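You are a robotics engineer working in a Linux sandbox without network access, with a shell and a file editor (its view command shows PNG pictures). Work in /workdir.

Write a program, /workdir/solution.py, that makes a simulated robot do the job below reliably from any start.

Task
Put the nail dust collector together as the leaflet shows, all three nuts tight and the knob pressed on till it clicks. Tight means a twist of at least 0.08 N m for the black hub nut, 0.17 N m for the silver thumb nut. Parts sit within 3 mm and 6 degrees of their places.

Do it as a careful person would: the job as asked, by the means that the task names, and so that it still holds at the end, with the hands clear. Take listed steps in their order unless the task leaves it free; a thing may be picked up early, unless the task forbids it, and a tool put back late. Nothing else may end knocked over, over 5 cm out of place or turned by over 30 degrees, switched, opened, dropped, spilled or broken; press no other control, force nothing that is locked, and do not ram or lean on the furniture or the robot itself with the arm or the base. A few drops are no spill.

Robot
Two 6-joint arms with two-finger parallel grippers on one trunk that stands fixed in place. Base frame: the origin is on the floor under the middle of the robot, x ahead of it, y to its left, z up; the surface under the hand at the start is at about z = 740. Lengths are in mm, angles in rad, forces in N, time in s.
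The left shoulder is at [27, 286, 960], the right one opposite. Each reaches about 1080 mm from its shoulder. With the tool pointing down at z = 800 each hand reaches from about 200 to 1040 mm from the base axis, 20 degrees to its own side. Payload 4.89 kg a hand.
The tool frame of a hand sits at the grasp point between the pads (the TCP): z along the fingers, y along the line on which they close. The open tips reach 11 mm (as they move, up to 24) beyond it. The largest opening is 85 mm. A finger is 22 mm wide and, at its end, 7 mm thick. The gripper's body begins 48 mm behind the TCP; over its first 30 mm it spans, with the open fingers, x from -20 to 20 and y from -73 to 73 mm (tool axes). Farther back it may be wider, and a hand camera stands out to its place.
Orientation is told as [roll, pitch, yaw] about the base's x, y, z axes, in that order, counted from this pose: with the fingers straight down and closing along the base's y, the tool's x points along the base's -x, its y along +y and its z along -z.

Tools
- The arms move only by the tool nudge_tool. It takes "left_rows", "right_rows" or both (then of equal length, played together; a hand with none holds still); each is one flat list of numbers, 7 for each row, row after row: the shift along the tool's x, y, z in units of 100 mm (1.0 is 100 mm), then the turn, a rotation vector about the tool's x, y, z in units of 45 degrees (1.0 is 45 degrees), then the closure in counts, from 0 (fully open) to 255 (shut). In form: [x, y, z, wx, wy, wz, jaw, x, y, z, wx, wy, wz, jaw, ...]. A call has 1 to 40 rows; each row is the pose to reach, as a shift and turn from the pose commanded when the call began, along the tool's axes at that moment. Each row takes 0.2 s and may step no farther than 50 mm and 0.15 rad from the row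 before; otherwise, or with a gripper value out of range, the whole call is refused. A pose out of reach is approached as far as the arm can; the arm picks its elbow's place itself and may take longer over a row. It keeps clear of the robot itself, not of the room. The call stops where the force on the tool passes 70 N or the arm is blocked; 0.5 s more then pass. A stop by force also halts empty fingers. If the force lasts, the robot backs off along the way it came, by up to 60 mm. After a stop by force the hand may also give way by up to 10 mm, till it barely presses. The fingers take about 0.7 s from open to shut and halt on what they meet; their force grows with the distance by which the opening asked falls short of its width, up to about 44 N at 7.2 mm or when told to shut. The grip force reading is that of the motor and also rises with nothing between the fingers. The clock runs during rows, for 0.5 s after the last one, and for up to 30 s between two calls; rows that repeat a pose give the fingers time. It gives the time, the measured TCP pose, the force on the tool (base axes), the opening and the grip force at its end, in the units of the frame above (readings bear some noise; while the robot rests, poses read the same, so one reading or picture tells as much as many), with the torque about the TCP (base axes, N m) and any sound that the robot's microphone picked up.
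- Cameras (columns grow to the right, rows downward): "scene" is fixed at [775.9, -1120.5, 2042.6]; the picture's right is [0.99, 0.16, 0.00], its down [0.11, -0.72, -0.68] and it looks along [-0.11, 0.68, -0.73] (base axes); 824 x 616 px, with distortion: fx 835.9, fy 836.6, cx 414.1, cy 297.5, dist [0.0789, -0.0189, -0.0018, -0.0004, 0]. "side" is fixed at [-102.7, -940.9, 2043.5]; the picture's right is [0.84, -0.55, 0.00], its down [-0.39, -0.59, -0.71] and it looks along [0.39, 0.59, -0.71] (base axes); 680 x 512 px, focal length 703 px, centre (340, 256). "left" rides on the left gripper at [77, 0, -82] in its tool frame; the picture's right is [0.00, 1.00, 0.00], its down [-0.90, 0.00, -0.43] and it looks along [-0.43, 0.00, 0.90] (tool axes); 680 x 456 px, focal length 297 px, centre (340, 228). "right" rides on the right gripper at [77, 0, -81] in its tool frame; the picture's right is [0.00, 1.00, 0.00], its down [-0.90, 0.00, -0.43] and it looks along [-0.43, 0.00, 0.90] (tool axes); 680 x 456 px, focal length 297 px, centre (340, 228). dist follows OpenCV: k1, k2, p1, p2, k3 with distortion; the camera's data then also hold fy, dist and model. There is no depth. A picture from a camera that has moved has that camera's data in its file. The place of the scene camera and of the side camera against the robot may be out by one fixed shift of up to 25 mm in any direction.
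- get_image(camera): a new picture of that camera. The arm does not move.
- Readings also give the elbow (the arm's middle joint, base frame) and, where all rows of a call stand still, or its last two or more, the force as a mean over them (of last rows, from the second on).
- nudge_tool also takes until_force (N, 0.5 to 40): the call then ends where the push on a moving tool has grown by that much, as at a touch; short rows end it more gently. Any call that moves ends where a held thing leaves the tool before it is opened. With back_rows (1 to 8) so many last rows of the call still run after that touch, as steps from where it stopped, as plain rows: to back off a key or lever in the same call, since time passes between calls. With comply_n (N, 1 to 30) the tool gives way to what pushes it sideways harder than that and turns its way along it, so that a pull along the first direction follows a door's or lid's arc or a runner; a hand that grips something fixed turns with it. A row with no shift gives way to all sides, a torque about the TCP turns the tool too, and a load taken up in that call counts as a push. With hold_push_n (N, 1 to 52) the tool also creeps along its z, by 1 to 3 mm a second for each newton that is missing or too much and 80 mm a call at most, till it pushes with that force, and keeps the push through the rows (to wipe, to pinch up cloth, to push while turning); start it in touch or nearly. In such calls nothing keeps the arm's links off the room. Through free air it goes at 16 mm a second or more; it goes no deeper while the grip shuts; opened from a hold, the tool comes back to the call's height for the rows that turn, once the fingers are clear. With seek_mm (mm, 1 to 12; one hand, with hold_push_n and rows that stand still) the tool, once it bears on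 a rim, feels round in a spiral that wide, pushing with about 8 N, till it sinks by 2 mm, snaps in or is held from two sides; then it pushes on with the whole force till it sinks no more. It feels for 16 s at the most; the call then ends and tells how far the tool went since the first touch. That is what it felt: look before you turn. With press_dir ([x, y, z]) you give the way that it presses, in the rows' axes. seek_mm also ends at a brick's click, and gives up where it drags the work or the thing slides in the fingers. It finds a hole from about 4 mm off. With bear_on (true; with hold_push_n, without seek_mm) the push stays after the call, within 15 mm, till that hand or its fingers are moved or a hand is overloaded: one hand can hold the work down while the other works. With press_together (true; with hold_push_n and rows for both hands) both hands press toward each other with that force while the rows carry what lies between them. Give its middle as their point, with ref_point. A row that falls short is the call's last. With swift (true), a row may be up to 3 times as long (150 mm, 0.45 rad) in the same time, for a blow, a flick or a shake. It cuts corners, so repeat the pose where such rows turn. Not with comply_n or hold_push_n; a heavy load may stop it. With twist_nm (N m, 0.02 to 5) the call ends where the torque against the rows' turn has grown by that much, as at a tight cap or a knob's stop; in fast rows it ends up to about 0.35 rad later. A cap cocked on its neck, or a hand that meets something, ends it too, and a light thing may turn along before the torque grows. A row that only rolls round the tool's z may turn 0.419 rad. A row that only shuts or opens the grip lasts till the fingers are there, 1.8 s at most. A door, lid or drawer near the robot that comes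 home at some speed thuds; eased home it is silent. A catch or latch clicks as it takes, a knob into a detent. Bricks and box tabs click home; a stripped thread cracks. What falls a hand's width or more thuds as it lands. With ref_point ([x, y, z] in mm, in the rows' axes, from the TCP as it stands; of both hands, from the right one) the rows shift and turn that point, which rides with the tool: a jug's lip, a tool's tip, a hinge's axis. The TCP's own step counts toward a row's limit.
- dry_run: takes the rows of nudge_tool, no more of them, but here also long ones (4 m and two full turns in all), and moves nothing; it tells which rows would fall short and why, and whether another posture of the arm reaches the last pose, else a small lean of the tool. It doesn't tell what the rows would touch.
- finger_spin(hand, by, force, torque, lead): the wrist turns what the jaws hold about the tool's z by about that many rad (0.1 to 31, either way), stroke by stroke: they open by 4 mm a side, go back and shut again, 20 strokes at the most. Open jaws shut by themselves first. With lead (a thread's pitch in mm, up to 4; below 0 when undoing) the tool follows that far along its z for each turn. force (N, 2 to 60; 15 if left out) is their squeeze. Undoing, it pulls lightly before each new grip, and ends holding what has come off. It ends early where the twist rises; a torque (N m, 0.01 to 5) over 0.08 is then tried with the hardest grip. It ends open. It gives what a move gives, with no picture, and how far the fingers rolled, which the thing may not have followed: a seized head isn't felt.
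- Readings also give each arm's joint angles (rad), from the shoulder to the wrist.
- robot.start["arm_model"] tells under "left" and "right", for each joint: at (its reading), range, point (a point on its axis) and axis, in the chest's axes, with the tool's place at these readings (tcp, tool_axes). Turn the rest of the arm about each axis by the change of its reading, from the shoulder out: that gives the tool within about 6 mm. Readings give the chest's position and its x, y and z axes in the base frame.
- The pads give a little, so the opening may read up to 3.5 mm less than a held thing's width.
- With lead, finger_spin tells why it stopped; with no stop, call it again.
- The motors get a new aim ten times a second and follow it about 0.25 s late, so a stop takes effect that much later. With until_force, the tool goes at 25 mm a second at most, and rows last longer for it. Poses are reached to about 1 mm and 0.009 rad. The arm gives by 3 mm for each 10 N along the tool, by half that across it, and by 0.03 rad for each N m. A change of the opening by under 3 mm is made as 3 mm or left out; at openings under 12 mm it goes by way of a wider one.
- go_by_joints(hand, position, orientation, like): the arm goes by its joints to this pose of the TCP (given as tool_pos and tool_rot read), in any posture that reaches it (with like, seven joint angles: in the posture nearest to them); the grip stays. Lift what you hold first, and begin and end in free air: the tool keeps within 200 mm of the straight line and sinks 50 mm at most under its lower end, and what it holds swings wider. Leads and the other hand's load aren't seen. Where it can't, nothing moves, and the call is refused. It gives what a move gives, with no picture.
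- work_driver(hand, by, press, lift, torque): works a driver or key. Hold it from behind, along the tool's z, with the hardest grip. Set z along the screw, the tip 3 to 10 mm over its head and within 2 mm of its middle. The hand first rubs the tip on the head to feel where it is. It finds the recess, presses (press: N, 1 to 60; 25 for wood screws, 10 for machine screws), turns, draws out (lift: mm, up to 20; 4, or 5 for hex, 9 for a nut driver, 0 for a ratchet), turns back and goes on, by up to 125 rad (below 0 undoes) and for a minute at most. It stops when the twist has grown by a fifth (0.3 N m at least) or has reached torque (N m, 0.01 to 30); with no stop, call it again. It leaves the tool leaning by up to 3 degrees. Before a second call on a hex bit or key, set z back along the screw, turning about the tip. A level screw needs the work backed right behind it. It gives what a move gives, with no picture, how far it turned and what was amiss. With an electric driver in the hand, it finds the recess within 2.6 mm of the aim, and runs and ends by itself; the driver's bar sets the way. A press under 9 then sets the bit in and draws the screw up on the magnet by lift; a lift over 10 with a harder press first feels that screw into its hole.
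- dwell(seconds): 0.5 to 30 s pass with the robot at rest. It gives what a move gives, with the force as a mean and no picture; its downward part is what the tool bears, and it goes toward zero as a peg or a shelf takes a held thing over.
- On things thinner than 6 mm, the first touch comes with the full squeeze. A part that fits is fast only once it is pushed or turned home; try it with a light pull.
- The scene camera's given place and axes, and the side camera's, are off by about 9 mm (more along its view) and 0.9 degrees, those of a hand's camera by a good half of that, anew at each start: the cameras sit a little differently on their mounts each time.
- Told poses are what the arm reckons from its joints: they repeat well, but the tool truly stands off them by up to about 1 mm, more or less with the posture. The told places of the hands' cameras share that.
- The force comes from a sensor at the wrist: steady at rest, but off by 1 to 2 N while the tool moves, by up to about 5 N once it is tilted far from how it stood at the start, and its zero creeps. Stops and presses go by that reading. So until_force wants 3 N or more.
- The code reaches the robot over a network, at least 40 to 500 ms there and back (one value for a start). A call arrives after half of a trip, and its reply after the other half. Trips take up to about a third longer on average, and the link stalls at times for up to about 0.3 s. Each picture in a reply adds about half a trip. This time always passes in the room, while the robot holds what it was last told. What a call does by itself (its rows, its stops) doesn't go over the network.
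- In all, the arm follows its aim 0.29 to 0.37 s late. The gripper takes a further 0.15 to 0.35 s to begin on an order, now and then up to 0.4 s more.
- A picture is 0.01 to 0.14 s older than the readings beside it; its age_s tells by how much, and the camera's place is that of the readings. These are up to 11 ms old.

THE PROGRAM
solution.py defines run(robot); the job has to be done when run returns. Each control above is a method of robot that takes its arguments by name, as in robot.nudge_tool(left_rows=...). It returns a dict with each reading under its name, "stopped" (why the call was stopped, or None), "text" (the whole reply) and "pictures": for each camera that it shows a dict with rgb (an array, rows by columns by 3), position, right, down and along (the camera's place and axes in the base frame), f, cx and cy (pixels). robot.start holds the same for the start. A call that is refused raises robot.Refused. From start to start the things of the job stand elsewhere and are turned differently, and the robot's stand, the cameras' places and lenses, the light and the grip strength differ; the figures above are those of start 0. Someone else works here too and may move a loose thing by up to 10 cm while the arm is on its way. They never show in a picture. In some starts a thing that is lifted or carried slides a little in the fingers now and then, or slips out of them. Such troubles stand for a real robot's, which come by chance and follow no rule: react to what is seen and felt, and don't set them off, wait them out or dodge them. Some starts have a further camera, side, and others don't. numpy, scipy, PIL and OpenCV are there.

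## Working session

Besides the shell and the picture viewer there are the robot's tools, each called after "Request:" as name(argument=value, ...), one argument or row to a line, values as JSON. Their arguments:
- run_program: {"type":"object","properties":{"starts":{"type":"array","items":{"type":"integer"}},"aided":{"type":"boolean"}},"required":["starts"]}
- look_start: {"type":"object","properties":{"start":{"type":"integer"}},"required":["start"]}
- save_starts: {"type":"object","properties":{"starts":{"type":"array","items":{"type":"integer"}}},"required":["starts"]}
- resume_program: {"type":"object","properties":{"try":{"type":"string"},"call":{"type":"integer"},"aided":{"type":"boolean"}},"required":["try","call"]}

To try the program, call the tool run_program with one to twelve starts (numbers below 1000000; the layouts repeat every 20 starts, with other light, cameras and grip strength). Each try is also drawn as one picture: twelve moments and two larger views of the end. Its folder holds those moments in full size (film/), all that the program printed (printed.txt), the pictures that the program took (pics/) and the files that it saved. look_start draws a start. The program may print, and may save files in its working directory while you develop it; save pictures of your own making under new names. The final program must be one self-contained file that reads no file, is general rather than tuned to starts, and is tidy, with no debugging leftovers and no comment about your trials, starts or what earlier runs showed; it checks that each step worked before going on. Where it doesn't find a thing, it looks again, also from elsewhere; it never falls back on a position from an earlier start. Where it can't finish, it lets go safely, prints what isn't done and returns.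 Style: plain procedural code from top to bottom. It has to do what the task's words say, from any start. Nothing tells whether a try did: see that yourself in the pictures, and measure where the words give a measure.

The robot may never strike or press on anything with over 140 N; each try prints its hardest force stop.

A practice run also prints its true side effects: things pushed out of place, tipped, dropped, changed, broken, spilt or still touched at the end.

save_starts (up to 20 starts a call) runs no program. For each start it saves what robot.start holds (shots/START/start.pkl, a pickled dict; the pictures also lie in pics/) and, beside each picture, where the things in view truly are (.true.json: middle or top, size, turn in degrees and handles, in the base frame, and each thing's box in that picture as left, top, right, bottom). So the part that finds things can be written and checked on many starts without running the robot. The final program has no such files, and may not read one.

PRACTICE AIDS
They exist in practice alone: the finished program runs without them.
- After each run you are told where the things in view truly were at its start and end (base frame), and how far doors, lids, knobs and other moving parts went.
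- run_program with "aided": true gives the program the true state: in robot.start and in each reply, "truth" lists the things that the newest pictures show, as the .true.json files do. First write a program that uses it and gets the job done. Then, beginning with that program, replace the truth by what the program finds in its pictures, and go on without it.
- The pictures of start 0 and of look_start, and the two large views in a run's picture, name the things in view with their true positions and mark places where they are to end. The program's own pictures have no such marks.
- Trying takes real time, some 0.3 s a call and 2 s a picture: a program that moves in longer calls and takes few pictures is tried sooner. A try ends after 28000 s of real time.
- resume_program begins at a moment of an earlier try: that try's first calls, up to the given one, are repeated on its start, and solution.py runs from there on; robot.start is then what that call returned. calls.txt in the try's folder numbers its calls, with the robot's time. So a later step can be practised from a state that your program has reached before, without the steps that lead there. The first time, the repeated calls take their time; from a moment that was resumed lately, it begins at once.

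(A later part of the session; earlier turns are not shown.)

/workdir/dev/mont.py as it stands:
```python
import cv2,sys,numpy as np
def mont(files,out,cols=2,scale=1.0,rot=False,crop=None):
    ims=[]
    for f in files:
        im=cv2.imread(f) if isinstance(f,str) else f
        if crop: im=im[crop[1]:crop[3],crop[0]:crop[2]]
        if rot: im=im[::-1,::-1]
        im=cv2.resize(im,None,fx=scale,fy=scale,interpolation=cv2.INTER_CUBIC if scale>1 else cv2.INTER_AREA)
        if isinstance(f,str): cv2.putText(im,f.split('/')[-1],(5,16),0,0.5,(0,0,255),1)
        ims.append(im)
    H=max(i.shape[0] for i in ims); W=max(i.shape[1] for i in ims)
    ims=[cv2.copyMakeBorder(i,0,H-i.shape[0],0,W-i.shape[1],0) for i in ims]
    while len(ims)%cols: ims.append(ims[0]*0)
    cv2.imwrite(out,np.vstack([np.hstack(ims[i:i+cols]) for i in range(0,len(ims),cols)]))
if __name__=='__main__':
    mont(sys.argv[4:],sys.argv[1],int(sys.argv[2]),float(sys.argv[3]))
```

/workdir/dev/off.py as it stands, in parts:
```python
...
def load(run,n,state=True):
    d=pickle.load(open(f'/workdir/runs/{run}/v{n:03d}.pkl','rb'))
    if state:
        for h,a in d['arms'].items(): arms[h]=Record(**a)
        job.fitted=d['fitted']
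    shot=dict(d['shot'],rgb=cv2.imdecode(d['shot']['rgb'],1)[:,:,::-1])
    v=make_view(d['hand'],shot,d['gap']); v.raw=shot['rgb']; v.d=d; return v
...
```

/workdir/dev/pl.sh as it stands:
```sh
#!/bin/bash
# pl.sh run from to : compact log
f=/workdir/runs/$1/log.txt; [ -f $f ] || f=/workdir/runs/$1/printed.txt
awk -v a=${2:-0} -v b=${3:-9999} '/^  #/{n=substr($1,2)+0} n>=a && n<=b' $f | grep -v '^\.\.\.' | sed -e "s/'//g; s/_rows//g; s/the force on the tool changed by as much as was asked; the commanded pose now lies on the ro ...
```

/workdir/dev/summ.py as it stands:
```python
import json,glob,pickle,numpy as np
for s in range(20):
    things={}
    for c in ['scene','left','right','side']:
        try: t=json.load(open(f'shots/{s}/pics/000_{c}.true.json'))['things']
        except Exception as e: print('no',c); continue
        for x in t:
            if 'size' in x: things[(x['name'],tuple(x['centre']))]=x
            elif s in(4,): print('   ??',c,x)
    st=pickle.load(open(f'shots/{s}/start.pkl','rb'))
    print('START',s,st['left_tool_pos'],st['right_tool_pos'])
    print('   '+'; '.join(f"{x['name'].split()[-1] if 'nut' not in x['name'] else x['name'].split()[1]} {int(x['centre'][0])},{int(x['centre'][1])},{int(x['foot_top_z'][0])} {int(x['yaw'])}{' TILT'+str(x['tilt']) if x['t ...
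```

```bash
cd /workdir; python3 dev/summ.py; cat shots/0/pics/000_scene.true.json | head -c 3500; ls start0/pics pics
```

```text
START 0 [589.1, 152.8, 1085.9] [574.4, -322.4, 1024.4]
   hub 528,-233,748 29; housing 646,42,740 -84; leaflet 924,179,740 -91; motor 527,-129,748 -153; wheel 650,-150,748 -90; grille 566,333,748 -92; board 630,-185,740 -90; board 644,331,740 -92; filter 722,328,748 -92; thumb 617,-274,748 148; thumb 653,-354,740 109; knob 561,-282,748 -86; pad 733,-165,748 -90
START 1 [513.5, 224.8, 1033.4] [554.8, -332.8, 1059.9]
   hub 660,-170,748 80; housing 726,46,740 -88; motor 645,-123,748 -90; wheel 750,-150,748 -90; grille 625,328,748 -30; board 730,-185,740 -90; board 759,298,740 -90; filter 840,360,748 -96; thumb 700,-266,748 75; thumb 748,-347,740 -94; knob 643,-303,740 42; pad 833,-165,748 -90
START 2 [530.3, 182.2, 1089.2] [529.7, -183.3, 999.8]
   hub 612,-124,748 -29; housing 654,105,740 163; motor 595,-73,748 -90; wheel 700,-100,748 -90; grille 632,345,748 -90; board 680,-135,740 -90; board 710,345,740 -90; filter 788,345,748 -90; thumb 671,-188,748 48; thumb 711,-303,740 159; knob 582,-186,748 -166; pad 783,-115,748 -90
START 3 [645.3, 152.2, 1042.1] [474.0, -298.7, 1100.6]
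   hub 595,-240,748 90; housing 670,-4,740 4; leaflet 983,1,740 -90; motor 597,-184,748 101; wheel 700,-200,748 -90; grille 623,286,748 -100; board 680,-235,740 -90; board 709,268,740 -89; filter 787,269,748 -89; thumb 660,-327,748 -141; thumb 697,-387,740 -138; knob 582,-285,748 96; pad 783,-215,748 -90
   ?? scene {'name': 'purple towel', 'centre': [768.0, 664.0, 763.0], 'corners': [[697.0, 743.0, 744.0], [719.0, 586.0, 761.0], [879.0, 607.0, 743.0], [824.0, 752.0, 771.0]], 'top_z': 808.0, 'own_corners': [[690.0, 728.0, 743.0], [762.0, 611.0, 742.0], [879.0, 607.0, 743.0], [734.0, 746.0, 751.0]], 'lies_open': 0.25, 'box': [549, 83, 644, 162]}
   ?? left {'name': 'purple towel', 'centre': [768.0, 664.0, 763.0], 'corners': [[697.0, 743.0, 744.0], [719.0, 586.0, 761.0], [879.0, 607.0, 743.0], [824.0, 752.0, 771.0]], 'top_z': 808.0, 'own_corners': [[690.0, 728.0, 743.0], [762.0, 611.0, 742.0], [879.0, 607.0, 743.0], [734.0, 746.0, 751.0]], 'lies_open': 0.25, 'box': [491, 230, 653, 330]}
   ?? right {'name': 'purple towel', 'centre': [768.0, 664.0, 763.0], 'corners': [[697.0, 743.0, 744.0], [719.0, 586.0, 761.0], [879.0, 607.0, 743.0], [824.0, 752.0, 771.0]], 'top_z': 808.0, 'own_corners': [[690.0, 728.0, 743.0], [762.0, 611.0, 742.0], [879.0, 607.0, 743.0], [734.0, 746.0, 751.0]], 'lies_open': 0.25}
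   ?? side {'name': 'purple towel', 'centre': [768.0, 664.0, 763.0], 'corners': [[697.0, 743.0, 744.0], [719.0, 586.0, 761.0], [879.0, 607.0, 743.0], [824.0, 752.0, 771.0]], 'top_z': 808.0, 'own_corners': [[690.0, 728.0, 743.0], [762.0, 611.0, 742.0], [879.0, 607.0, 743.0], [734.0, 746.0, 751.0]], 'lies_open': 0.25, 'box': [238, 112, 314, 161]}
START 4 [589.2, 370.8, 1007.8] [540.6, -149.0, 1084.0]
   hub 625,-151,748 -158; housing 699,156,740 -101; motor 617,-80,748 -58; wheel 750,-50,748 -90; grille 632,408,748 -134; board 730,-85,740 -90; board 760,395,740 -90; filter 838,395,748 -90; thumb 722,-170,748 -43; thumb 799,-168,748 11; knob 633,-205,740 66; pad 871,-75,740 -113 TILT9
START 5 [547.6, 118.8, 1071.3] [657.7, -399.0, 1032.2]
   hub 547,-304,737 -5 TILT90; housing 631,61,740 -11; motor 522,-117,748 -90; wheel 650,-150,748 -90; grille 519,325,748 -39; board 630,-185,740 -90; board 656,304,740 -91; filter 734,302,748 -91; thumb 605,-253,748 90; thumb 737,-345,740 -127; knob 615,-299,739 77 TILT26; pad 733,-165,748 -90
START 6 [557.2, 61.6, 1026.9] [613.7, -338.8, 1034.1]
   hub 620,-306,748 -135; housing 694,-40,740 -85; motor 645,-223,748 -90; wheel 732,-247,748 -177; grille 648,168,748 178; board 730,-285,740 -90; board 749,203,740 -88; filter 827,205,748 -88; thumb 705,-353,748 90; thumb 778,-357,748 57; knob 645,-353,748 90; pad 835,-224,748 -86
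START 7 [541.8, 361.7, 1023.2] [653.6, -218.7, 1051.9]
   hub 597,-107,748 101; housing 737,172,740 -86; motor 577,-53,748 -57; wheel 692,-48,748 -79; grille 569,433,748 165; board 679,-86,740 -79; board 698,400,740 -87; filter 776,404,748 -87; thumb 668,-158,748 101; thumb 741,-169,748 112; knob 574,-203,748 104; pad 803,-164,748 82
START 8 [530.4, 181.1, 1076.2] [609.5, -326.9, 1088.5]
   hub 634,-307,734 -156 TILT51; housing 645,61,740 177; motor 653,-179,748 175; wheel 751,-158,748 -89; grille 621,319,748 -81; board 731,-193,740 -89; board 760,295,740 -90; filter 841,314,748 83; thumb 707,-262,748 91; thumb 840,-273,748 137; knob 618,-243,748 -118; pad 874,-153,740 -63 TILT8
START 9 [545.1, 130.2, 1022.0] [536.1, -275.9, 1047.9]
   hub 595,-240,748 90; housing 684,-1,740 101; motor 611,-170,748 -96; wheel 700,-200,748 -90; grille 599,293,748 -115; board 680,-235,740 -90; board 708,258,740 -91; filter 786,257,748 -91; thumb 681,-291,748 96; thumb 782,-316,748 -149; knob 602,-324,748 76; pad 783,-215,748 -90
START 10 [595.6, 175.0, 1002.4] [661.4, -233.6, 1050.0]
   hub 567,-213,748 57; housing 652,67,740 -91; leaflet 985,119,740 -89; motor 595,-123,748 -90; wheel 700,-150,748 -90; grille 599,324,748 116; board 680,-185,740 -90; board 710,295,740 -90; filter 788,295,748 -90; thumb 655,-253,748 90; thumb 753,-242,748 -120; knob 616,-171,748 -88; pad 823,-120,740 62 TILT8
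START 11 [545.1, 130.2, 1064.3] [658.8, -392.9, 1088.3]
   hub 614,-303,737 -6 TILT90; housing 599,38,740 -94; motor 545,-123,748 -90; wheel 650,-150,748 -90; grille 517,298,748 88; board 630,-185,740 -90; board 652,276,740 -89; filter 730,277,748 -89; thumb 600,-243,748 44; thumb 693,-272,748 43; knob 536,-186,748 -91; pad 733,-165,748 -90
START 12 [586.5, 202.4, 1084.8] [671.3, -402.9, 1031.6]
   hub 648,-208,748 166; housing 691,55,740 107; motor 645,-123,748 -90; wheel 750,-150,748 -90; grille 672,341,748 89; board 730,-185,740 -90; board 756,323,740 -89; filter 861,381,748 177; thumb 703,-229,748 90; thumb 778,-337,740 -80; knob 645,-253,748 90; pad 833,-165,748 -90
START 13 [637.7, 222.8, 1044.8] [624.6, -291.0, 1059.5]
   hub 533,-177,748 124; housing 539,51,740 86; leaflet 931,55,740 -91; motor 545,-123,748 -90; wheel 650,-150,748 -90; grille 568,301,748 -85; board 630,-185,740 -90; board 645,308,740 -85; filter 723,314,748 -85; thumb 605,-253,748 90; thumb 699,-279,748 171; knob 529,-286,748 -151; pad 733,-165,748 -90
START 14 [586.8, 221.4, 1026.8] [536.3, -161.9, 1081.5]
   hub 545,-140,748 90; housing 599,96,740 -86; leaflet 930,105,740 -90; motor 545,-73,748 -90; wheel 650,-100,748 -90; grille 535,445,748 8; board 630,-135,740 -90; board 658,363,740 -90; filter 736,363,748 -90; thumb 616,-217,748 -18; thumb 720,-229,748 -161; knob 545,-203,748 90; pad 733,-115,748 -90
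START 15 [542.2, 142.9, 1097.8] [643.0, -426.1, 1080.1]
   hub 552,-302,740 -76; housing 647,47,740 -81; motor 545,-123,748 -90; wheel 650,-150,748 -90; grille 520,322,748 -60; board 630,-185,740 -90; board 660,295,740 -90; filter 738,295,748 -90; thumb 605,-253,748 90; thumb 654,-332,740 -135; knob 543,-184,748 24; pad 765,-144,740 -103 TILT14
START 16 [551.9, 242.0, 1037.4] [541.0, -144.7, 1001.0]
   hub 545,-90,748 90; housing 648,151,740 81; leaflet 938,171,740 -90; motor 545,-23,748 -90; wheel 650,-50,748 -90; grille 516,447,748 -89; board 630,-85,740 -90; board 660,395,740 -90; filter 738,395,748 -90; thumb 618,-137,748 -85; thumb 691,-206,740 167; knob 623,-186,748 -64; pad 754,-90,748 70
START 17 [508.3, 236.6, 1061.7] [551.2, -302.2, 1051.1]
   hub 528,-303,740 -169; housing 618,73,740 -88; motor 539,-132,748 0; wheel 639,-112,748 10; grille 524,291,748 90; board 630,-185,740 -90; board 654,299,740 -93; filter 713,305,748 63; thumb 574,-253,748 15; thumb 743,-253,748 -171; knob 544,-194,748 -83; pad 775,-154,740 92 TILT14
START 18 [612.7, 107.8, 1020.2] [695.0, -344.8, 1006.3]
   hub 615,-286,748 128; housing 734,-2,740 -81; leaflet 981,-72,740 -91; motor 645,-173,748 -90; wheel 750,-200,748 -90; grille 627,300,748 -78; board 730,-235,740 -90; board 752,294,740 -91; filter 830,293,748 -91; thumb 722,-325,748 68; thumb 743,-384,740 -129; knob 626,-350,738 118 TILT23; pad 833,-215,748 -90
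START 19 [602.2, 229.6, 1000.4] [661.8, -411.3, 1013.7]
   hub 595,-240,748 90; housing 627,-5,740 99; motor 595,-173,748 -90; wheel 700,-200,748 -90; grille 616,279,748 97; board 680,-235,740 -90; board 698,246,740 -91; filter 776,245,748 -91; thumb 655,-303,748 90; thumb 762,-325,748 109; knob 574,-349,739 169 TILT26; pad 783,-215,748 -90
{"time_s": 0.0, "things": [{"name": "collector housing", "centre": [646.0, 42.0, 784.0], "size": [188.0, 196.0, 88.0], "yaw": -84.0, "tilt": 0, "foot_top_z": [740.0, 828.0], "box": [399, 256, 498, 348]}, {"name": "fan motor", "centre": [527.0, -129.0, 768.0], "size": [40.0, 40.0, 41.0], "yaw": -153.0, "tilt": 0, "foot_top_z": [748.0, 789.0], "box": [376, 352, 390, 374]}, {"name": "fan wheel", "centre": [650.0, -150.0, 756.0], "size": [103.0, 104.0, 16.0], "yaw": -90.0, "tilt": 0, "foot_top_z": [748.0, 764.0], "box": [412, 360, 465, 405]}, {"name": "pleated filter", "centre": [722.0, 328.0, 758.0], "size": [184.0, 134.0, 20.0], "yaw": -92.0, "tilt": 0, "foot_top_z": [748.0, 768.0], "box": [465, 186, 522, 251]}, {"name": "grille", "centre": [566.0, 333.0, 757.0], "size": [184.0, 134.0, 18.0], "yaw": -92.0, "tilt": 0, "foot_top_z": [748.0, 766.0], "box": [398, 184, 468, 244]}, {"name": "wrist pad", "centre": [733.0, -165.0, 764.0], "size": [119.0, 39.0, 33.0], "yaw": -90.0, "tilt": 0, "foot_top_z": [748.0, 781.0], "box": [466, 362, 493, 421]}, {"name": "black hub nut", "centre": [528.0, -233.0, 754.0], "size": [22.0, 22.0, 13.0], "yaw": 29.0, "tilt": 0, "foot_top_z": [748.0, 761.0], "box": [361, 401, 374, 413]}, {"name": "silver thumb nut", "centre": [617.0, -274.0, 755.0], "size": [25.0, 25.0, 14.0], "yaw": 148.0, "tilt": 0, "foot_top_z": [748.0, 762.0], "box": [403, 425, 417, 439]}, {"name": "silver thumb nut", "centre": [653.0, -354.0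, 747.0], "size": [25.0, 25.0, 14.0], "yaw": 109.0, "tilt": 0, "foot_top_z": [740.0, 754.0], "box": [416, 468, 430, 482]}, {"name": "speed knob", "centre": [561.0, -282.0, 756.0], "size": [26.0, 26.0, 17.0], "yaw": -86.0, "tilt": 0, "foot_top_z": [748.0, 765.0], "box": [372, 423, 387, 440]}, {"name": "parts board", "centre": [630.0, -185.0, 744.0], "size": [210.0, 260.0, 8.0], "yaw": -90.0, "tilt": 0, "foot_top_z": [740.0, 748.0], "box": [347, 348, 498, 454]}, {"name": "parts board", "centre": [644.0, 331.0, 744.0], "size": [210.0, 320.0, 8.0], "yaw": -92.0, "tilt": 0, "foot_top_z": [740.0, 748.0], "box": [395, 181, 515, 258]}, {"name": "dust collector leaflet", "centre": [924.0, 179.0, 873.0], "size": [420.0, 193.0, 265.0], "yaw": -91.0, "tilt": 0, "foot_top_z": [740.0, 1005.0], "box": [533, 299, 632, 363]}]}pics:

start0/pics:
000_left.json
000_left.png
000_right.json
000_right.png
000_scene.json
000_scene.png
000_side.json
000_side.png
```

View /workdir/start0/pics/000_scene.png

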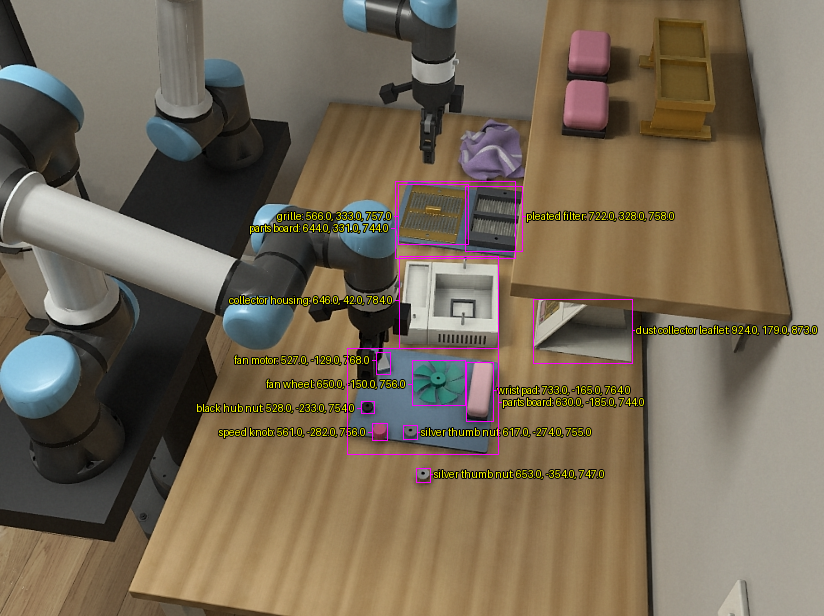

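```bash
cd /workdir; ls runs/006_start0 runs/006_start13 | head -120; cat > /tmp/a.py <<'E'
exec(open('/workdir/dev/off.py').read())
ims=[]
for run in ['006_start0','006_start2','006_start9']:
    fs=sorted(glob.glob(f'/workdir/runs/{run}/v*.pkl'))[:2]
    for f in fs:
        v=load(run,int(f[-7:-4])); ims.append(np.ascontiguousarray(v.raw[::-1,::-1,::-1]))
mont(ims,'/tmp/m.png',2,1.0)
E
python3 /tmp/a.py
```

```text
runs/006_start0:
calls.txt
film
film.png
log.pkl
pics
printed.txt
solution.py
v003.pkl
v004.pkl
v008.pkl
v010.pkl
v012.pkl
v014.pkl
v016.pkl
v018.pkl
v024.pkl
v026.pkl
v028.pkl
v030.pkl
v034.pkl
v036.pkl
v038.pkl
v044.pkl
v046.pkl
v048.pkl
v050.pkl
v054.pkl
v056.pkl
v058.pkl
v064.pkl
v066.pkl
v068.pkl
v070.pkl
v072.pkl
v081.pkl
v086.pkl
v099.pkl
v103.pkl

runs/006_start13:
calls.txt
film
film.png
log.pkl
pics
printed.txt
solution.py
v003.pkl
v004.pkl
v008.pkl
v010.pkl
v012.pkl
v014.pkl
v016.pkl
v018.pkl
v024.pkl
v026.pkl
v028.pkl
v030.pkl
v034.pkl
v036.pkl
v038.pkl
v044.pkl
v046.pkl
v048.pkl
v050.pkl
v054.pkl
v056.pkl
v058.pkl
v064.pkl
v066.pkl
v068.pkl
v070.pkl
v072.pkl
v081.pkl
v090.pkl
v099.pkl
v108.pkl
v113.pkl
v120.pkl
v124.pkl
```

View /tmp/m.png

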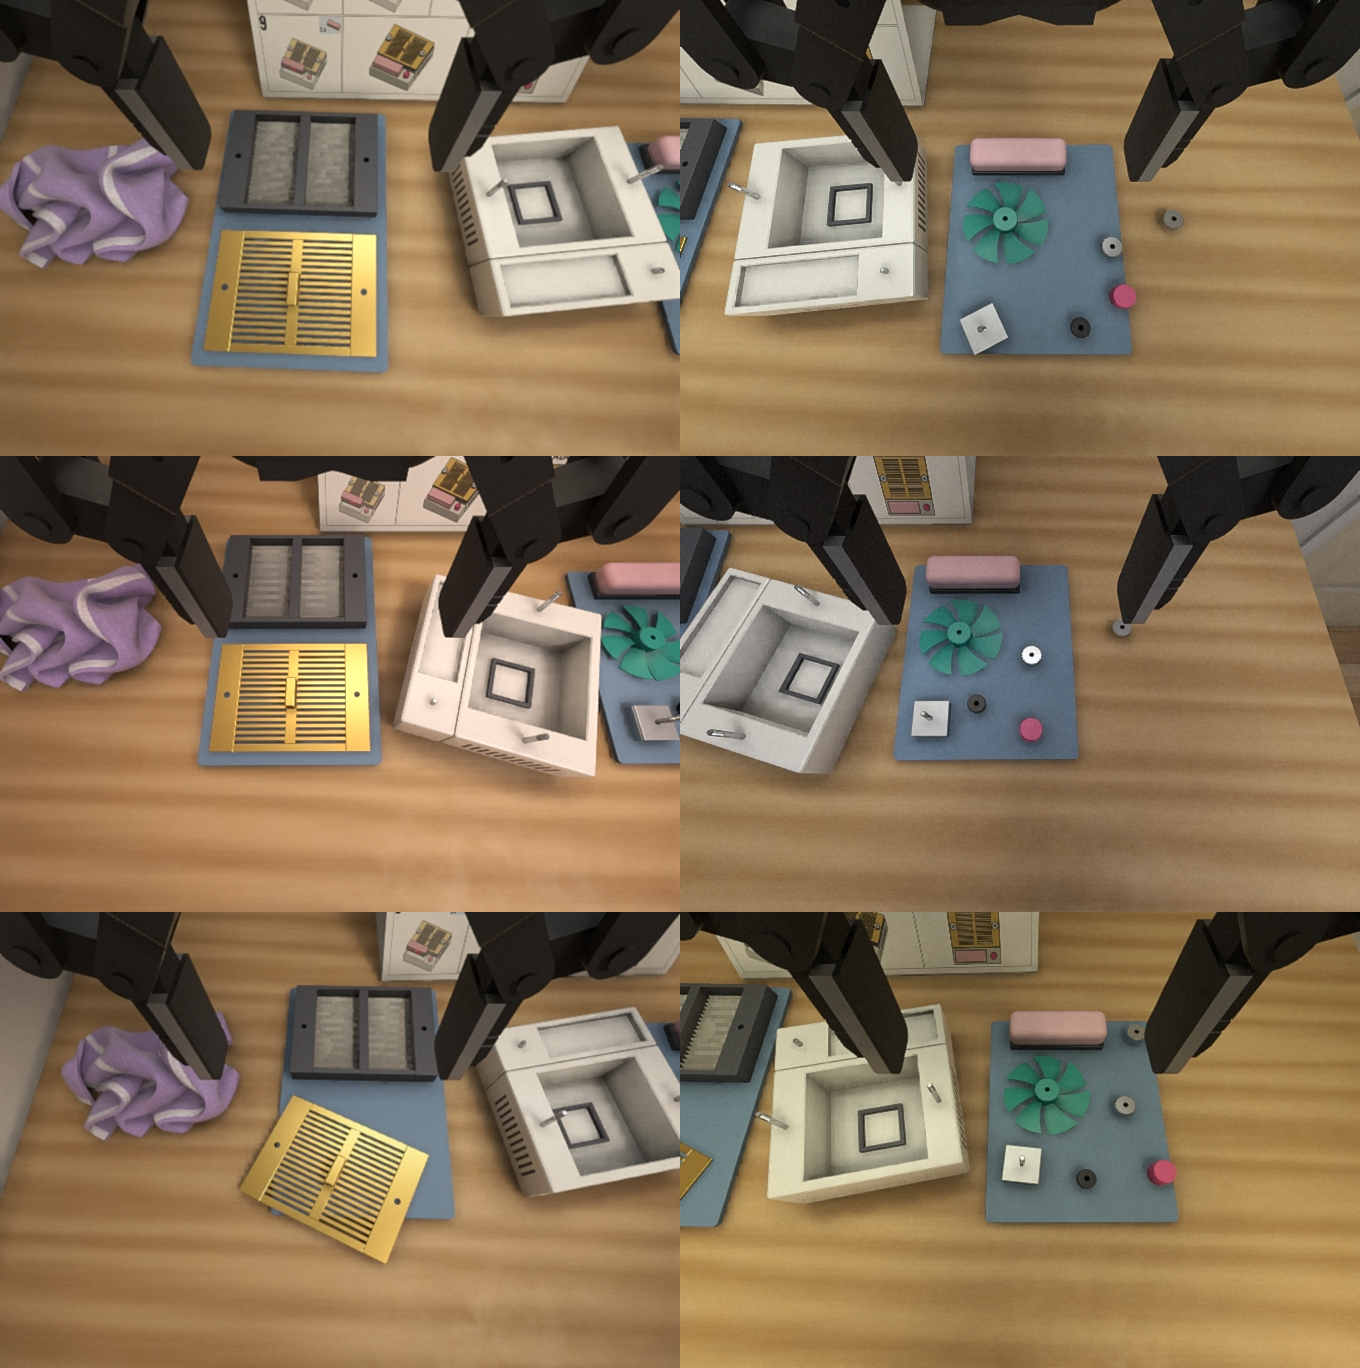

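```bash
cd /workdir; for r in runs/005_* runs/006_*; do echo $r; grep -h -E "^(LEFT|HELD|SEATED|OVER)" $r/printed.txt | cut -c1-110 | tr '\n' ';' | sed 's/  */ /g' | cut -c1-1500; echo; done; grep -h -B1 -A1 "finge" runs/005_*/printed.txt | grep -E "finge" | cut -c1-420 | head -12
```

```text
runs/005_start0
HELD [ 0.34 -0.22 27.98] -> [-0.02 -0.05 28.27] [ 3.46 -8.32 1.71] 0.9538461565971375;LEFT 0.4791785271329445 stopped in row 6 (right hand): the force on the tool changed by as much as was asked; ;SEATED [ 0.2 -0.45 8.47] yaw -89.9 tilt 0.1 1.0;HELD [-0.12 -0.41 34.4 ] -> [ 0.07 -0.05 34.81] [ 6.03 16.13 0.01] 0.955100417137146;LEFT 0.056518923159501355 stopped in row 16 (right hand): the force on the tool changed by as much as was aske;SEATED [-0.76 -0.44 21.16] yaw -6.3 tilt 0.5 0.8392857313156128;HELD [-0.07 -0.19 28.79] -> [-0.25 0.05 29.5 ] [ 1.07 17.42 -0.04] 0.9649122953414917;LEFT -1.1249750234577505 None;LEFT -1.8249750234576823;

runs/005_start2
HELD [-10.03 -4.47 26.56] -> [-10.45 -5.3 25.42] [-20.6 -47.65 4.49] 0.49277129769325256;LEFT 5.942577737397869 stopped in row 5 (right hand): the force on the tool changed by as much as was asked; t;LEFT 5.6425777373979145;SEATED [1.03 0.57 7.41] yaw 89.6 tilt 0.3 0.4809735119342804;HELD [ 1.82 0.7 31.07] -> [ 1.67 0.02 31.06] [ 3.06 13.8 0.05] 0.9090909361839294;LEFT 32.12872087264088 stopped in row 3 (right hand): the force on the tool changed by as much as was asked; t;LEFT 32.32872087264093;SEATED [-0.25 -0.41 22.24] yaw 106.1 tilt 0.0 0.24935957789421082;HELD [ 1.49 -0.16 25.78] -> [ 1.47 0.12 26.11] [ 2.91 10.76 -0.08] 0.9629629850387573;LEFT 7.0191107110478015 stopped in row 3 (right hand): the force on the tool changed by as much as was asked; ;LEFT 1.6191107110478242;

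runs/005_start3
HELD [ 0.35 0.4 27.96] -> [-0.04 0.02 28.17] [ -1.82 -11.82 -2.17] 0.9846153855323792;LEFT 0.3418024108749478 stopped in row 6 (right hand): the force on the tool changed by as much as was asked; ;SEATED [-0.17 -0.73 8. ] yaw 90.1 tilt 0.5 1.0;HELD [-0.21 0.25 34.2 ] -> [-1.01 -0.25 33.36] [ 5.37 6.31 -0. ] 0.9339591860771179;LEFT -1.1909991759035847 None;SEATED [-0.41 -0.77 20.92] yaw -93.7 tilt 0.2 0.625;HELD [-0.17 -0.49 28.54] -> [-0.3 -0.08 29.17] [-0.2 19.14 -0.04] 0.8965517282485962;LEFT 2.6630130139960784 stopped in row 4 (right hand): the force on the tool changed by as much as was asked; ;LEFT -0.9369869860039444;

runs/006_start0
HELD [-0.01 0.72 27.83] -> [-0.36 0.17 27.89] [ 0.08 -8.91 -4.61] 0.9409894347190857;OVER [-0.5 0.02 16.99] yaw -90.5 tilt 0.3 0.8172604441642761;LEFT 0.2819648174078111;SEATED [ 0.31 -0.35 7.67] yaw -90.1 tilt 0.8 1.0;HELD [-0.51 0.29 34.73] -> [-0.78 0.04 34.55] [ 4.25 8.63 -0.01] 0.9418132305145264;OVER [ 0.25 0.7 52.67] yaw -5.9 tilt 0.0 0.9338675141334534;LEFT -1.5065319846789862;SEATED [ 0.46 -0.63 20.92] yaw -5.9 tilt 0.2 0.8372198939323425;HELD [ 0.85 0.14 28.35] -> [ 0.55 0.12 28.85] [1.48 9.28 0. ] 0.9642857313156128;OVER [ 1.1 0.14 51.53] yaw -160.7 tilt 0.0 0.7703145146369934;LEFT 1.490005411805896;SEATED [-0.07 0.33 41.52] yaw 84.1 tilt 0.7 0.8452380895614624;

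runs/006_start13
HELD [ 0.03 -0.45 27.6 ] -> [-0.69 0.25 27.46] [ 0.43 -7.18 6.6 ] 0.9538461565971375;OVER [ 0.03 0.45 17. ] yaw 179.9 tilt 0.1 0.807357907295227;LEFT 1.146268786209589;SEATED [ 0.11 -0.19 7.36] yaw 179.9 tilt 0.7 1.0;HELD [ 0.18 0.23 34.07] -> [-0.18 0.22 34.1 ] [ 7.83 22.45 0.03] 0.9650472402572632;OVER [-0.5 -0.52 51.7 ] yaw -175.7 tilt 0.2 0.9772727489471436;LEFT -0.054850682045753274;SEATED [ 0.69 -0.15 20.58] yaw -175.8 tilt 0.6 0.8571428656578064;HELD [-0.92 -0.08 28.5 ] -> [-1.53 0.24 28.24] [ 4.7 12.99 -0.09] 0.982758641242981;OVER [ 0.08 -0.23 51.62] yaw 124.2 tilt 0.2 0.730224609375;LEFT -2.1086276415782095;SEATED [ 0.12 -0.18 37.67] yaw -85.7 tilt 0.2 0.761904776096344;

runs/006_start14
HELD [-0.11 0.58 34.79] -> [ 0.37 0.05 34.24] [-0.54 1.18 1.06] 0.7540106773376465;OVER [ 0.79 -0.12 91.61] yaw -0.1 tilt 0.2 0.8128342032432556;LEFT 33.7695951546109;LEFT 0.1695951546108745;SEATED [ 0.99 0.82 54.64] yaw -0.6 tilt 0.5 0.6168084144592285;HELD [-0.26 -0.05 31.03] -> [-0.46 0.1 30.38] [-0.03 -0.5 -1.68] 0.9071428775787354;OVER [-0.42 -1. 91.41] yaw 179.9 tilt 0.2 0.8428571224212646;LEFT 15.426437449648574;LEFT 1.526437449648597;SEATED [ 1.91 -3.6 74.54] yaw 179.4 tilt 0.1 0.843137264251709;HELD [-0.4 -0.33 27.88] -> [-0.89 0.48 27.99] [ 6.17 11.55 0. ] 0.9272727370262146;OVER [78.91 0.23 91.34] yaw 154.3 tilt 0.3 0.9636363387107849;LEFT 2.4006551970309147;SEATED [79.1 0.26 75.06] yaw 86.6 tilt 0.7 0.8521297574043274;

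runs/006_start2
HELD [ 0.02 -0.27 30.75] -> [-0.17 -0.05 30.55] [ 7.72 10.05 0.05] 0.8960801362991333;OVER [ 67.06 -97.54 66.11] yaw 104.0 tilt 0.5 0.8780487775802612;LEFT 1.2805718525864904;SEATED [ 66.24 -97.81 53.27] yaw 103.9 tilt 0.6 1.0;HELD [ 0.1 -0.33 41.05] -> [ 0.1 0.04 41.02] [ 7.04 -5.24 5.95] 0.4205254018306732;OVER [-24.33 -97.06 56.72] yaw 179.7 tilt 0.2 0.5406356453895569;LEFT 5.803249633569976;LEFT 0.10324963357004435;SEATED [-24.27 -97.11 44.14] yaw 178.7 tilt 0.7 0.6905919313430786;

runs/006_start3
HELD [ 0.37 0.26 31.05] -> [ 0.18 -0.06 30.77] [-3.43 14.21 0.03] 0.9678473472595215;OVER [ 66.39 -98.26 66.01] yaw 5.8 tilt 0.4 0.8378385901451111;LEFT 1.1702109022262448;SEATED [ 66.41 -97.43 52.85] yaw 6.0 tilt 0.7 1.0;HELD [-0.06 0.41 41.56] -> [ 0.16 -0.03 41.09] [-6.15 -5.35 1.5 ] 1.0;OVER [-23.99 -97.75 55.72] yaw 0.3 tilt 0.5 0.9516128897666931;LEFT -0.1806207296606317;SEATED [-23.71 -98.04 47.77] yaw -0.7 tilt 2.2 0.773809552192688;

runs/006_start9
HELD [ 0.74 -0.62 34.59] -> [ 0.41 -0.2 34.44] [-0.2 1.97 2.33] 0.7603648900985718;OVER [ 0.67 0.31 91.37] yaw 179.9 tilt 1.0 0.20587225258350372;LEFT 9.946406663911944;LEFT 9.846406663911921;SEATED [-0.93 -0.5 54.86] yaw -179.9 tilt 0.2 0.8843830823898315;HELD [-0.09 0.09 32.02] -> [ 0.01 0.08 31.3 ] [ 1.4 -1.76 2.52] 0.8840867280960083;OVER [ 0.18 1.17 91.24] yaw -179.8 tilt 0.2 0.8517341017723083;LEFT 1.8153979209968156;SEATED [-0.14 0.17 74.73] yaw -179.8 tilt 0.4 0.9271844625473022;HELD [ 0.14 0.47 27.89] -> [ 0.56 0.82 28.16] [ 3.71 -4.21 0.03] 0.20576626062393188;OVER [78.92 0.12 91.65] yaw 85.3 tilt 0.2 0.28857871890068054;LEFT 3.3212070699148626;LEFT -3.878792930085183;SEATED [77.61 -2.88 79.5 ] yaw -96.8 tilt 0.1 0.17248721420764923;HELD [-0.12 0.02 31.33] -> [-0.35 0.2 31.15] [0.61 4.59 0. ]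 0.14561884105205536;OVER [ 66.47 -97.78 75.23] yaw -13.5 tilt 0.2 0.13215193152427673;LEFT 21.325227973984397;LEFT 21.325227973984397;SEATED [ 66.45 -98.31 54.1 ] yaw -13.9 tilt 0.4 0.28266915678977966;HELD [ 0.12 0.43 41.1 ] -> [ 0.34 0.56 41.19] [ 2.76 -7.43 -29.51] 0.1555050164461136;OVER [-23.69 -99.77 72.21] yaw -178.5 tilt 0.2 0.14527779817581177;LEFT 24.247965464646427;LEFT 24.147965464646518;SEATED [-24.49 -97.4 47.13] yaw -179.9 tilt 0.1 0.13875941932201385;

  #68 t177.5 finge {'hand': 'right', 'by': 12.6, 'lead': 1.0, 'torque': 0.11} p[673.74  46.83 812.95] e[ 0.6  0.5 -0.3] w[-12   6 -30] F[0.2, -0.7, -0.8] M[0.12, 0.03, 0.02] g32.8/0.0 fingers rolled: 12.601 strokes: 6
left_finger_gap: 85.3
left_finger_force: 0.0
right_finger_gap: 32.8
right_finger_force: 0.0
fingers rolled: 12.601
  #72 t139.9 finge {'hand': 'right', 'by': 12.6, 'lead': 1.0, 'torque': 0.11} p[642.13  71.79 811.28] e[ 0.4 -0.1 -3.1] w[  -8   12 1040] F[0.3, 0.8, 0.6] M[-0.1, 0.04, 0.0] g0.0/34.9 fingers rolled: 2.094 strokes: 2 stopped: the grip shut on nothing
left_finger_gap: 85.0
left_finger_force: 0.0
right_finger_gap: 0.0
right_finger_force: 34.9
fingers rolled: 2.094
```

```bash
cd /workdir; bash dev/pl.sh 006_start13 56 126 200 | grep -v look | head -90; python3 - <<'E'
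import pickle
s=pickle.load(open('/workdir/shots/0/start.pkl','rb'))
print([ (j['range']) for j in s['arm_model']['right']['joints']] if 'joints' in s['arm_model']['right'] else s['arm_model']['right'])
E
```

```text
 #57 t69.9 {right: 3r} p[533.54 -177.11 816.4] e[0.54 -0.11 0.4] w[4 -2 2] F[0.0,0.1,0.2] M[-0.01,-0.01,-0.01] g84.8/0.1
PART [533.01 -177.06 746.7] yaw 124.0 tilt 0.0 0.8279955983161926
 #59 t71.8 {right: 2r} p[532.34 -176.41 799.8] e[-0.68 0.65 -0.32] w[-6 -2 2] F[0.7,-1.0,-0.1] M[0.13,0.09,0.0] g33.6/0.0
 #60 t73.3 {right: 4r} p[532.04 -176.81 775.1] e[-0.98 0.25 -0.02] w[-6 -2 2] F[-0.1,0.0,-0.5] M[-0.01,-0.02,0.01] g33.6/0.0
 #61 t74.6 {right: 1r} p[532.04 -176.81 775.2] e[-0.98 0.25 0.08] w[-6 -2 2] F[-0.3,0.5,-0.2] M[-0.08,-0.05,0.02] g22.1/37.9
 #62 t75.7 {right: 2r} p[532.34 -176.71 789.6] e[-0.68 0.35 -0.52] w[-6 -2 2] F[0.3,-0.1,-0.6] M[0.0,0.03,-0.02] g22.1/38.3
 #63 t77.2 {right: 4r} p[532.74 -176.61 885.] e[-0.28 0.45 -0.] w[-6 -2 2] F[-0.5,-0.1,-1.1] M[-0.01,-0.09,-0.02] g22.1/37.7
HELD [-0.92 -0.08 28.5] -> [-1.53 0.24 28.24] [4.7 12.99 -0.09] 0.982758641242981
 #65 t81.0 {right: 15r} p[511.34 52.59 831.7] e[-0.03 0.77 -1.01] w[-2 -2 1] F[-0.3,-0.1,0.8] M[0.0,-0.06,0.02] g21.3/38.0
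HOUSING [511.11 51.92 740.73] yaw 85.6 tilt 0.0 0.9060773253440857
 #67 t82.2 {right: 2r} p[511.44 50.89 820.2] e[0.07 -0.93 -0.51] w[-4 -1 1] F[-0.2,-0.5,0.1] M[0.07,-0.02,0.03] g21.3/37.5
OVER [0.08 -0.23 51.62] yaw 124.2 tilt 0.2 0.730224609375
err [-0.2 0.93 -0.]
 #69 t84.2 {right: 4r,until_force: 5} p[511.24 52.69 811.1] e[0.07 -0.06 0.39] w[-4 1 1] F[-0.7,-0.7,1.0] M[0.1,-0.12,0.01] g21.3/37.3 stopped in row 4 : TOUCH
LEFT -2.1086276415782095
 #71 t87.7 {right: 9r,twist_nm: 0.06} p[510.74 52.59 810.8] e[-0.5 -0.1 -0.3] w[3 1 -3] F[-0.6,-0.8,0.1] M[0.06,0.0,0.02] g21.3/38.2
STROKE 0 0.5895129331706496 None
NUT [0.52 -0.17 44.53] yaw 124.2 tilt 2.4 0.6961928009986877 H [511.31 52.21 740.51] yaw 85.6 tilt 0.1 0.9140625
 #73 t89.1 {right: 1r} p[510.74 52.69 810.8] e[-0.5 0. -0.3] w[3 1 -3] F[-0.3,-0.4,0.3] M[0.04,-0.08,0.0] g30.5/0.0
 #74 t90.0 {right: 1r} p[510.84 52.69 810.8] e[-0.4 0. 0.29] w[3 1 -3] F[-0.3,-0.5,0.3] M[0.05,-0.05,0.01] g30.5/0.1
 #75 t94.1 {right: 12r} p[510.74 52.19 810.7] e[-0.5 -0.5 0.19] w[3 0 -5] F[-0.1,-0.1,-0.2] M[-0.02,0.02,0.0] g22.1/17.2
 #76 t98.2 {right: 11r,twist_nm: 0.06} p[511.24 52.29 810.2] e[0. -0.4 -0.31] w[0 4 -3] F[-0.5,-0.9,0.4] M[0.04,0.07,0.0] g22.1/17.4
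STROKE 1 1.2894770095140953 None
 #77 t99.5 {right: 1r} p[511.24 52.29 810.2] e[0. -0.4 -0.31] w[0 4 -1] F[0.5,-0.3,-0.3] M[0.05,0.06,-0.01] g31.1/0.0
 #78 t100.4 {right: 1r} p[511.24 52.29 810.2] e[0. -0.4 0.39] w[0 4 -1] F[0.1,-0.2,0.3] M[0.03,0.0,0.0] g31.1/0.1
 #79 t104.5 {right: 12r} p[510.94 52.59 809.8] e[-0.3 -0.1 -0.01] w[4 3 -1] F[0.8,-0.5,0.2] M[0.06,0.11,-0.01] g21.6/16.6
 #80 t108.6 {right: 11r,twist_nm: 0.06} p[511.14 52.49 809.3] e[-0.1 -0.2 -0.51] w[-1 1 -2] F[-0.5,-0.5,-0.3] M[0.03,0.11,0.03] g21.6/17.4
STROKE 2 1.9899179140615266 None
NUT [0.32 -0.43 42.99] yaw -85.6 tilt 1.6 0.762315034866333 H [511.67 52.17 740.8] yaw 85.7 tilt 0.1 0.8365009427070618
 #82 t110.1 {right: 1r} p[511.34 52.79 810.5] e[0.1 0.1 0.69] w[-1 1 -2] F[0.1,-0.6,0.0] M[0.07,0.02,0.01] g30.8/0.1
 #83 t111.0 {right: 1r} p[511.54 52.59 809.3] e[0.3 -0.1 0.19] w[-1 1 -2] F[-0.3,-0.2,0.0] M[0.02,-0.06,0.02] g30.8/0.0
 #84 t115.1 {right: 12r} p[511.34 52.79 809.6] e[0.1 0.1 0.49] w[6 4 -1] F[0.4,-0.7,0.1] M[0.06,0.08,0.01] g21.6/17.1
 #85 t118.4 {right: 11r,twist_nm: 0.06} p[511.64 52.49 809.] e[0.4 -0.2 -0.11] w[-1 4 -6] F[-1.1,-1.1,0.3] M[0.07,0.12,0.02] g21.6/17.0
STROKE 3 2.690993528517552 None
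 #86 t119.7 {right: 1r} p[511.64 52.59 809.1] e[0.4 -0.1 -0.01] w[-1 4 -6] F[0.1,-0.5,0.4] M[0.06,0.0,0.01] g30.8/0.1
 #87 t120.6 {right: 1r} p[511.64 52.59 809.1] e[0.4 -0.1 0.69] w[-1 4 -6] F[0.3,-0.3,0.3] M[0.04,0.02,0.0] g30.8/0.0
 #88 t124.5 {right: 12r} p[511.34 52.39 808.5] e[0.1 -0.3 0.09] w[-1 0 -4] F[0.3,-0.7,0.4] M[0.05,0.08,0.01] g22.1/17.5
 #89 t127.4 {right: 11r,twist_nm: 0.06} p[510.94 52.29 807.9] e[-0.3 -0.4 -0.51] w[3 2 -3] F[-0.1,0.4,0.2] M[-0.03,-0.04,0.01] g22.1/17.1
STROKE 4 3.391118351343918 None
NUT [0.17 -0.44 42.17] yaw -85.6 tilt 2.0 0.7456628084182739 H [511.63 52.13 740.75] yaw 85.6 tilt 0.1 0.8049602508544922
 #91 t128.8 {right: 1r} p[510.94 52.29 808.4] e[-0.3 -0.4 -0.01] w[3 2 -3] F[-0.4,0.0,0.1] M[0.0,-0.08,-0.02] g31.1/0.1
 #92 t129.7 {right: 1r} p[511.04 51.99 807.4] e[-0.2 -0.7 -0.31] w[3 2 -3] F[-0.4,0.0,-0.3] M[0.0,-0.08,0.0] g31.1/0.0
 #93 t134.0 {right: 12r} p[511.04 52.29 807.9] e[-0.2 -0.4 0.19] w[7 1 -4] F[0.6,-0.3,-0.3] M[0.04,0.03,0.01] g21.3/18.3
 #94 t137.8 {right: 11r,twist_nm: 0.06} p[510.94 52.09 807.4] e[-0.3 -0.6 -0.31] w[3 2 -6] F[0.1,-0.6,-0.6] M[0.06,0.02,0.0] g21.3/17.8
STROKE 5 4.091717137573675 None
 #95 t139.1 {right: 1r} p[510.84 52.09 807.4] e[-0.4 -0.6 -0.31] w[3 2 -6] F[0.3,0.1,-0.3] M[-0.03,0.02,-0.01] g30.8/0.1
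 #96 t140.0 {right: 1r} p[510.84 52.09 807.4] e[-0.4 -0.6 0.39] w[3 2 -6] F[0.3,-0.3,-0.4] M[0.03,0.01,-0.01] g30.8/0.0
 #97 t144.1 {right: 12r} p[510.94 52.29 807.5] e[-0.3 -0.4 0.49] w[5 1 -3] F[-0.2,-0.7,-0.4] M[0.1,-0.04,0.0] g22.1/17.2
 #98 t148.2 {right: 11r,twist_nm: 0.06} p[510.84 51.89 807.] e[-0.4 -0.8 -0.01] w[3 3 -3] F[-1.1,-0.5,1.0] M[0.04,0.0,0.01] g22.1/17.1
STROKE 6 4.7919992054877945 None
NUT [0.15 -0.28 40.47] yaw -85.6 tilt 2.4 0.6611285209655762 H [511.5 52.27 740.59] yaw 85.7 tilt 0.1 0.8534482717514038
 #100 t149.7 {right: 1r} p[511.24 52.29 807.] e[0. -0.4 -0.01] w[3 3 -3] F[-0.1,-0.3,0.7] M[0.06,-0.02,0.0] g31.1/0.0
 #101 t150.6 {right: 1r} p[511.14 52.39 806.] e[-0.1 -0.3 -0.31] w[3 3 -3] F[-0.3,-0.5,0.5] M[0.06,-0.05,0.0] g31.1/0.1
 #102 t154.7 {right: 12r} p[511.04 52.39 806.5] e[-0.2 -0.3 0.19] w[4 -3 -4] F[-0.3,-0.8,-0.2] M[0.1,-0.04,0.0] g21.6/17.7
 #103 t158.4 {right: 11r,twist_nm: 0.06} p[511.14 52.39 806.] e[-0.1 -0.3 -0.31] w[0 4 -2] F[-0.2,-0.2,-0.8] M[0.08,0.0,0.0] g21.6/18.0
STROKE 7 5.491965350889137 None
 #104 t159.7 {right: 1r} p[511.14 52.39 806.1] e[-0.1 -0.3 -0.21] w[1 3 -1] F[-0.4,-0.4,-0.4] M[0.05,-0.06,0.0] g30.8/0.0
 #105 t160.6 {right: 1r} p[511.14 52.39 806.] e[-0.1 -0.3 0.39] w[1 3 -1] F[-0.2,-0.5,-0.4] M[0.06,-0.03,0.0] g30.8/0.0
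 #106 t164.7 {right: 12r} p[510.84 52.49 806.1] e[-0.4 -0.2 0.49] w[-1 -3 1] F[-0.1,-0.3,0.1] M[0.04,-0.02,0.0] g21.6/17.4
 #107 t167.9 {right: 11r,twist_nm: 0.06} p[511.24 51.99 805.7] e[0. -0.7 0.09] w[-9 2 1404] F[0.6,-1.0,0.1] M[0.18,0.02,-0.08] g21.3/16.3 stopped in row 9 : the torque grew by the amount asked; the co
STROKE 8 5.96895382942479 stopped in row 9 : the torque grew by the amount asked; the commanded pose is now the measured one
NUT [-0.05 -0.13 38.44] yaw -85.7 tilt 1.8 0.7037037014961243 H [511.21 52.48 740.43] yaw 85.8 tilt 0.0 0.8506657481193542
 #109 t169.1 {right: 1r} p[511.24 51.99 805.7] e[0. 0. 0.] w[0 0 0] F[0.3,-0.9,0.6] M[0.12,0.03,0.01] g30.8/0.0
 #110 t170.2 dwell {seconds: 0.5} p[511.24 51.99 805.7] e[0. 0. 0.] w[0 0 0] F[-0.1,-0.7,-0.3] M[0.1,-0.01,0.01] g30.8/0.0
 #111 t172.9 {right: 6r} p[511.34 51.99 805.9] e[0.1 0. 0.2] w[-2 -4 7] F[0.0,-0.3,0.3] M[0.01,-0.1,0.01] g22.1/37.6
 #112 t174.0 dwell {seconds: 0.5} p[511.34 51.99 805.9] e[0.1 0. 0.2] w[-2 -4 5] F[-0.3,0.0,0.3] M[-0.01,-0.15,0.0] g22.1/37.8
 #114 t175.2 {right: 2r} p[511.14 52.29 805.9] e[-0.1 0.3 0.2] w[-2 -3 10] F[-0.2,0.9,-0.1] M[0.03,-0.01,0.11] g22.1/37.4
TWIST 0 0.9499779991272946 [0.03 -0.01 0.11]
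 #115 t176.3 {right: 2r} p[511.14 52.29 805.9] e[-0.1 0.3 0.2] w[-3 -3 7] F[-0.4,-0.3,-0.1] M[0.05,-0.06,0.12] g22.1/37.8
TWIST 1 0.8869779991272947 [0.05 -0.06 0.12]
 #116 t177.4 {right: 2r} p[511.14 52.29 805.9] e[-0.1 0.3 0.2] w[-3 -2 11] F[-0.5,-0.7,0.8] M[0.05,-0.12,0.12] g22.1/37.7
TWIST 2 0.8309779991272944 [0.05 -0.12 0.12]
 #117 t178.5 {right: 2r} p[511.14 52.29 805.9] e[-0.1 0.3 0.2] w[-3 -1 10] F[0.0,-0.9,-0.2] M[0.12,-0.01,0.17] g22.1/38.2
TWIST 3 0.769979999346643 [0.12 -0.01 0.17]
 #118 t179.6 {right: 2r} p[511.24 52.29 805.8] e[0. 0.3 0.1] w[-3 -1 11] F[0.3,-0.1,0.0] M[-0.01,0.01,0.16] g22.1/37.8
TWIST 4 0.7109799993466431 [-0.01 0.01 0.16]
 #119 t180.7 {right: 2r} p[511.34 52.19 805.9] e[0.1 0.2 0.2] w[-2 1 16] F[-0.3,-1.0,0.5] M[0.15,-0.06,0.3] g22.1/37.7
TWIST 5 0.6559859997806632 [0.15 -0.06 0.3]
H [510.96 52.38 740.79] yaw 85.7 tilt 0.0 0.7647058963775635
 #121 t182.1 {right: 1r} p[511.34 52.29 805.9] e[0. 0.1 0.] w[0 0 -14] F[-0.5,-0.8,0.5] M[0.13,-0.08,-0.01] g31.6/0.0
 #122 t183.2 {right: 2r} p[511.14 51.99 826.] e[-0.2 -0.2 0.1] w[0 0 -14] F[-0.2,-0.9,0.3] M[0.12,-0.03,-0.01] g31.6/0.1
 #123 t185.3 {right: 4r} p[510.94 52.19 875.9] e[-0.4 0. 0.] w[0 -4 -14] F[0.5,-0.6,-0.3] M[0.1,0.05,-0.02] g85.1/0.1
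SEATED [0.12 -0.18 37.67] yaw -85.7 tilt 0.2 0.761904776096344
HOUSING [511.05 52.47 740.02] yaw 85.7 tilt 0.1 0.914989173412323
real 697.3644320964813
{'at': [-0.07086, 0.07557, 0.0, 1.79909, 1.87501, 1.57097, -0.07103], 'range': [[-2.96706, 2.96706], [-1.65806, 1.95477], [0.0, 0.0], [0.03491, 2.86234], [-1.15192, 4.76475], [-2.96706, 2.96706], [-3.05433, 3.05433]], 'point': [[60.0, -420.0, 0.0], [69.8, -282.3, 0.0], [69.8, -282.3, 0.0], [92.5, -415.3, 423.8], [465.6, -441.8, 306.5], [474.6, -315.1, 306.5], [574.4, -322.2, 206.5]], 'axis': [[0.0, 0.0, 1.0], [0.0709, 0.9975, 0.0], [0.0, 0.0, 0.0], [0.0709, 0.9975, 0.0], [-0.0709, -0.9975, 0.0], [-0.9975, 0.0709, -0.0004], [0.0003, -0.0002, -1.0]], 'slides': [False, False, False, False, False, False, False], 'tcp': [574.4, -322.3, 64.5], 'tool_axes': [[-1.0, -0.0001, -0.0003], [-0.0001, 1.0, -0.0002], [0.0003, -0.0002, -1.0]]}
```

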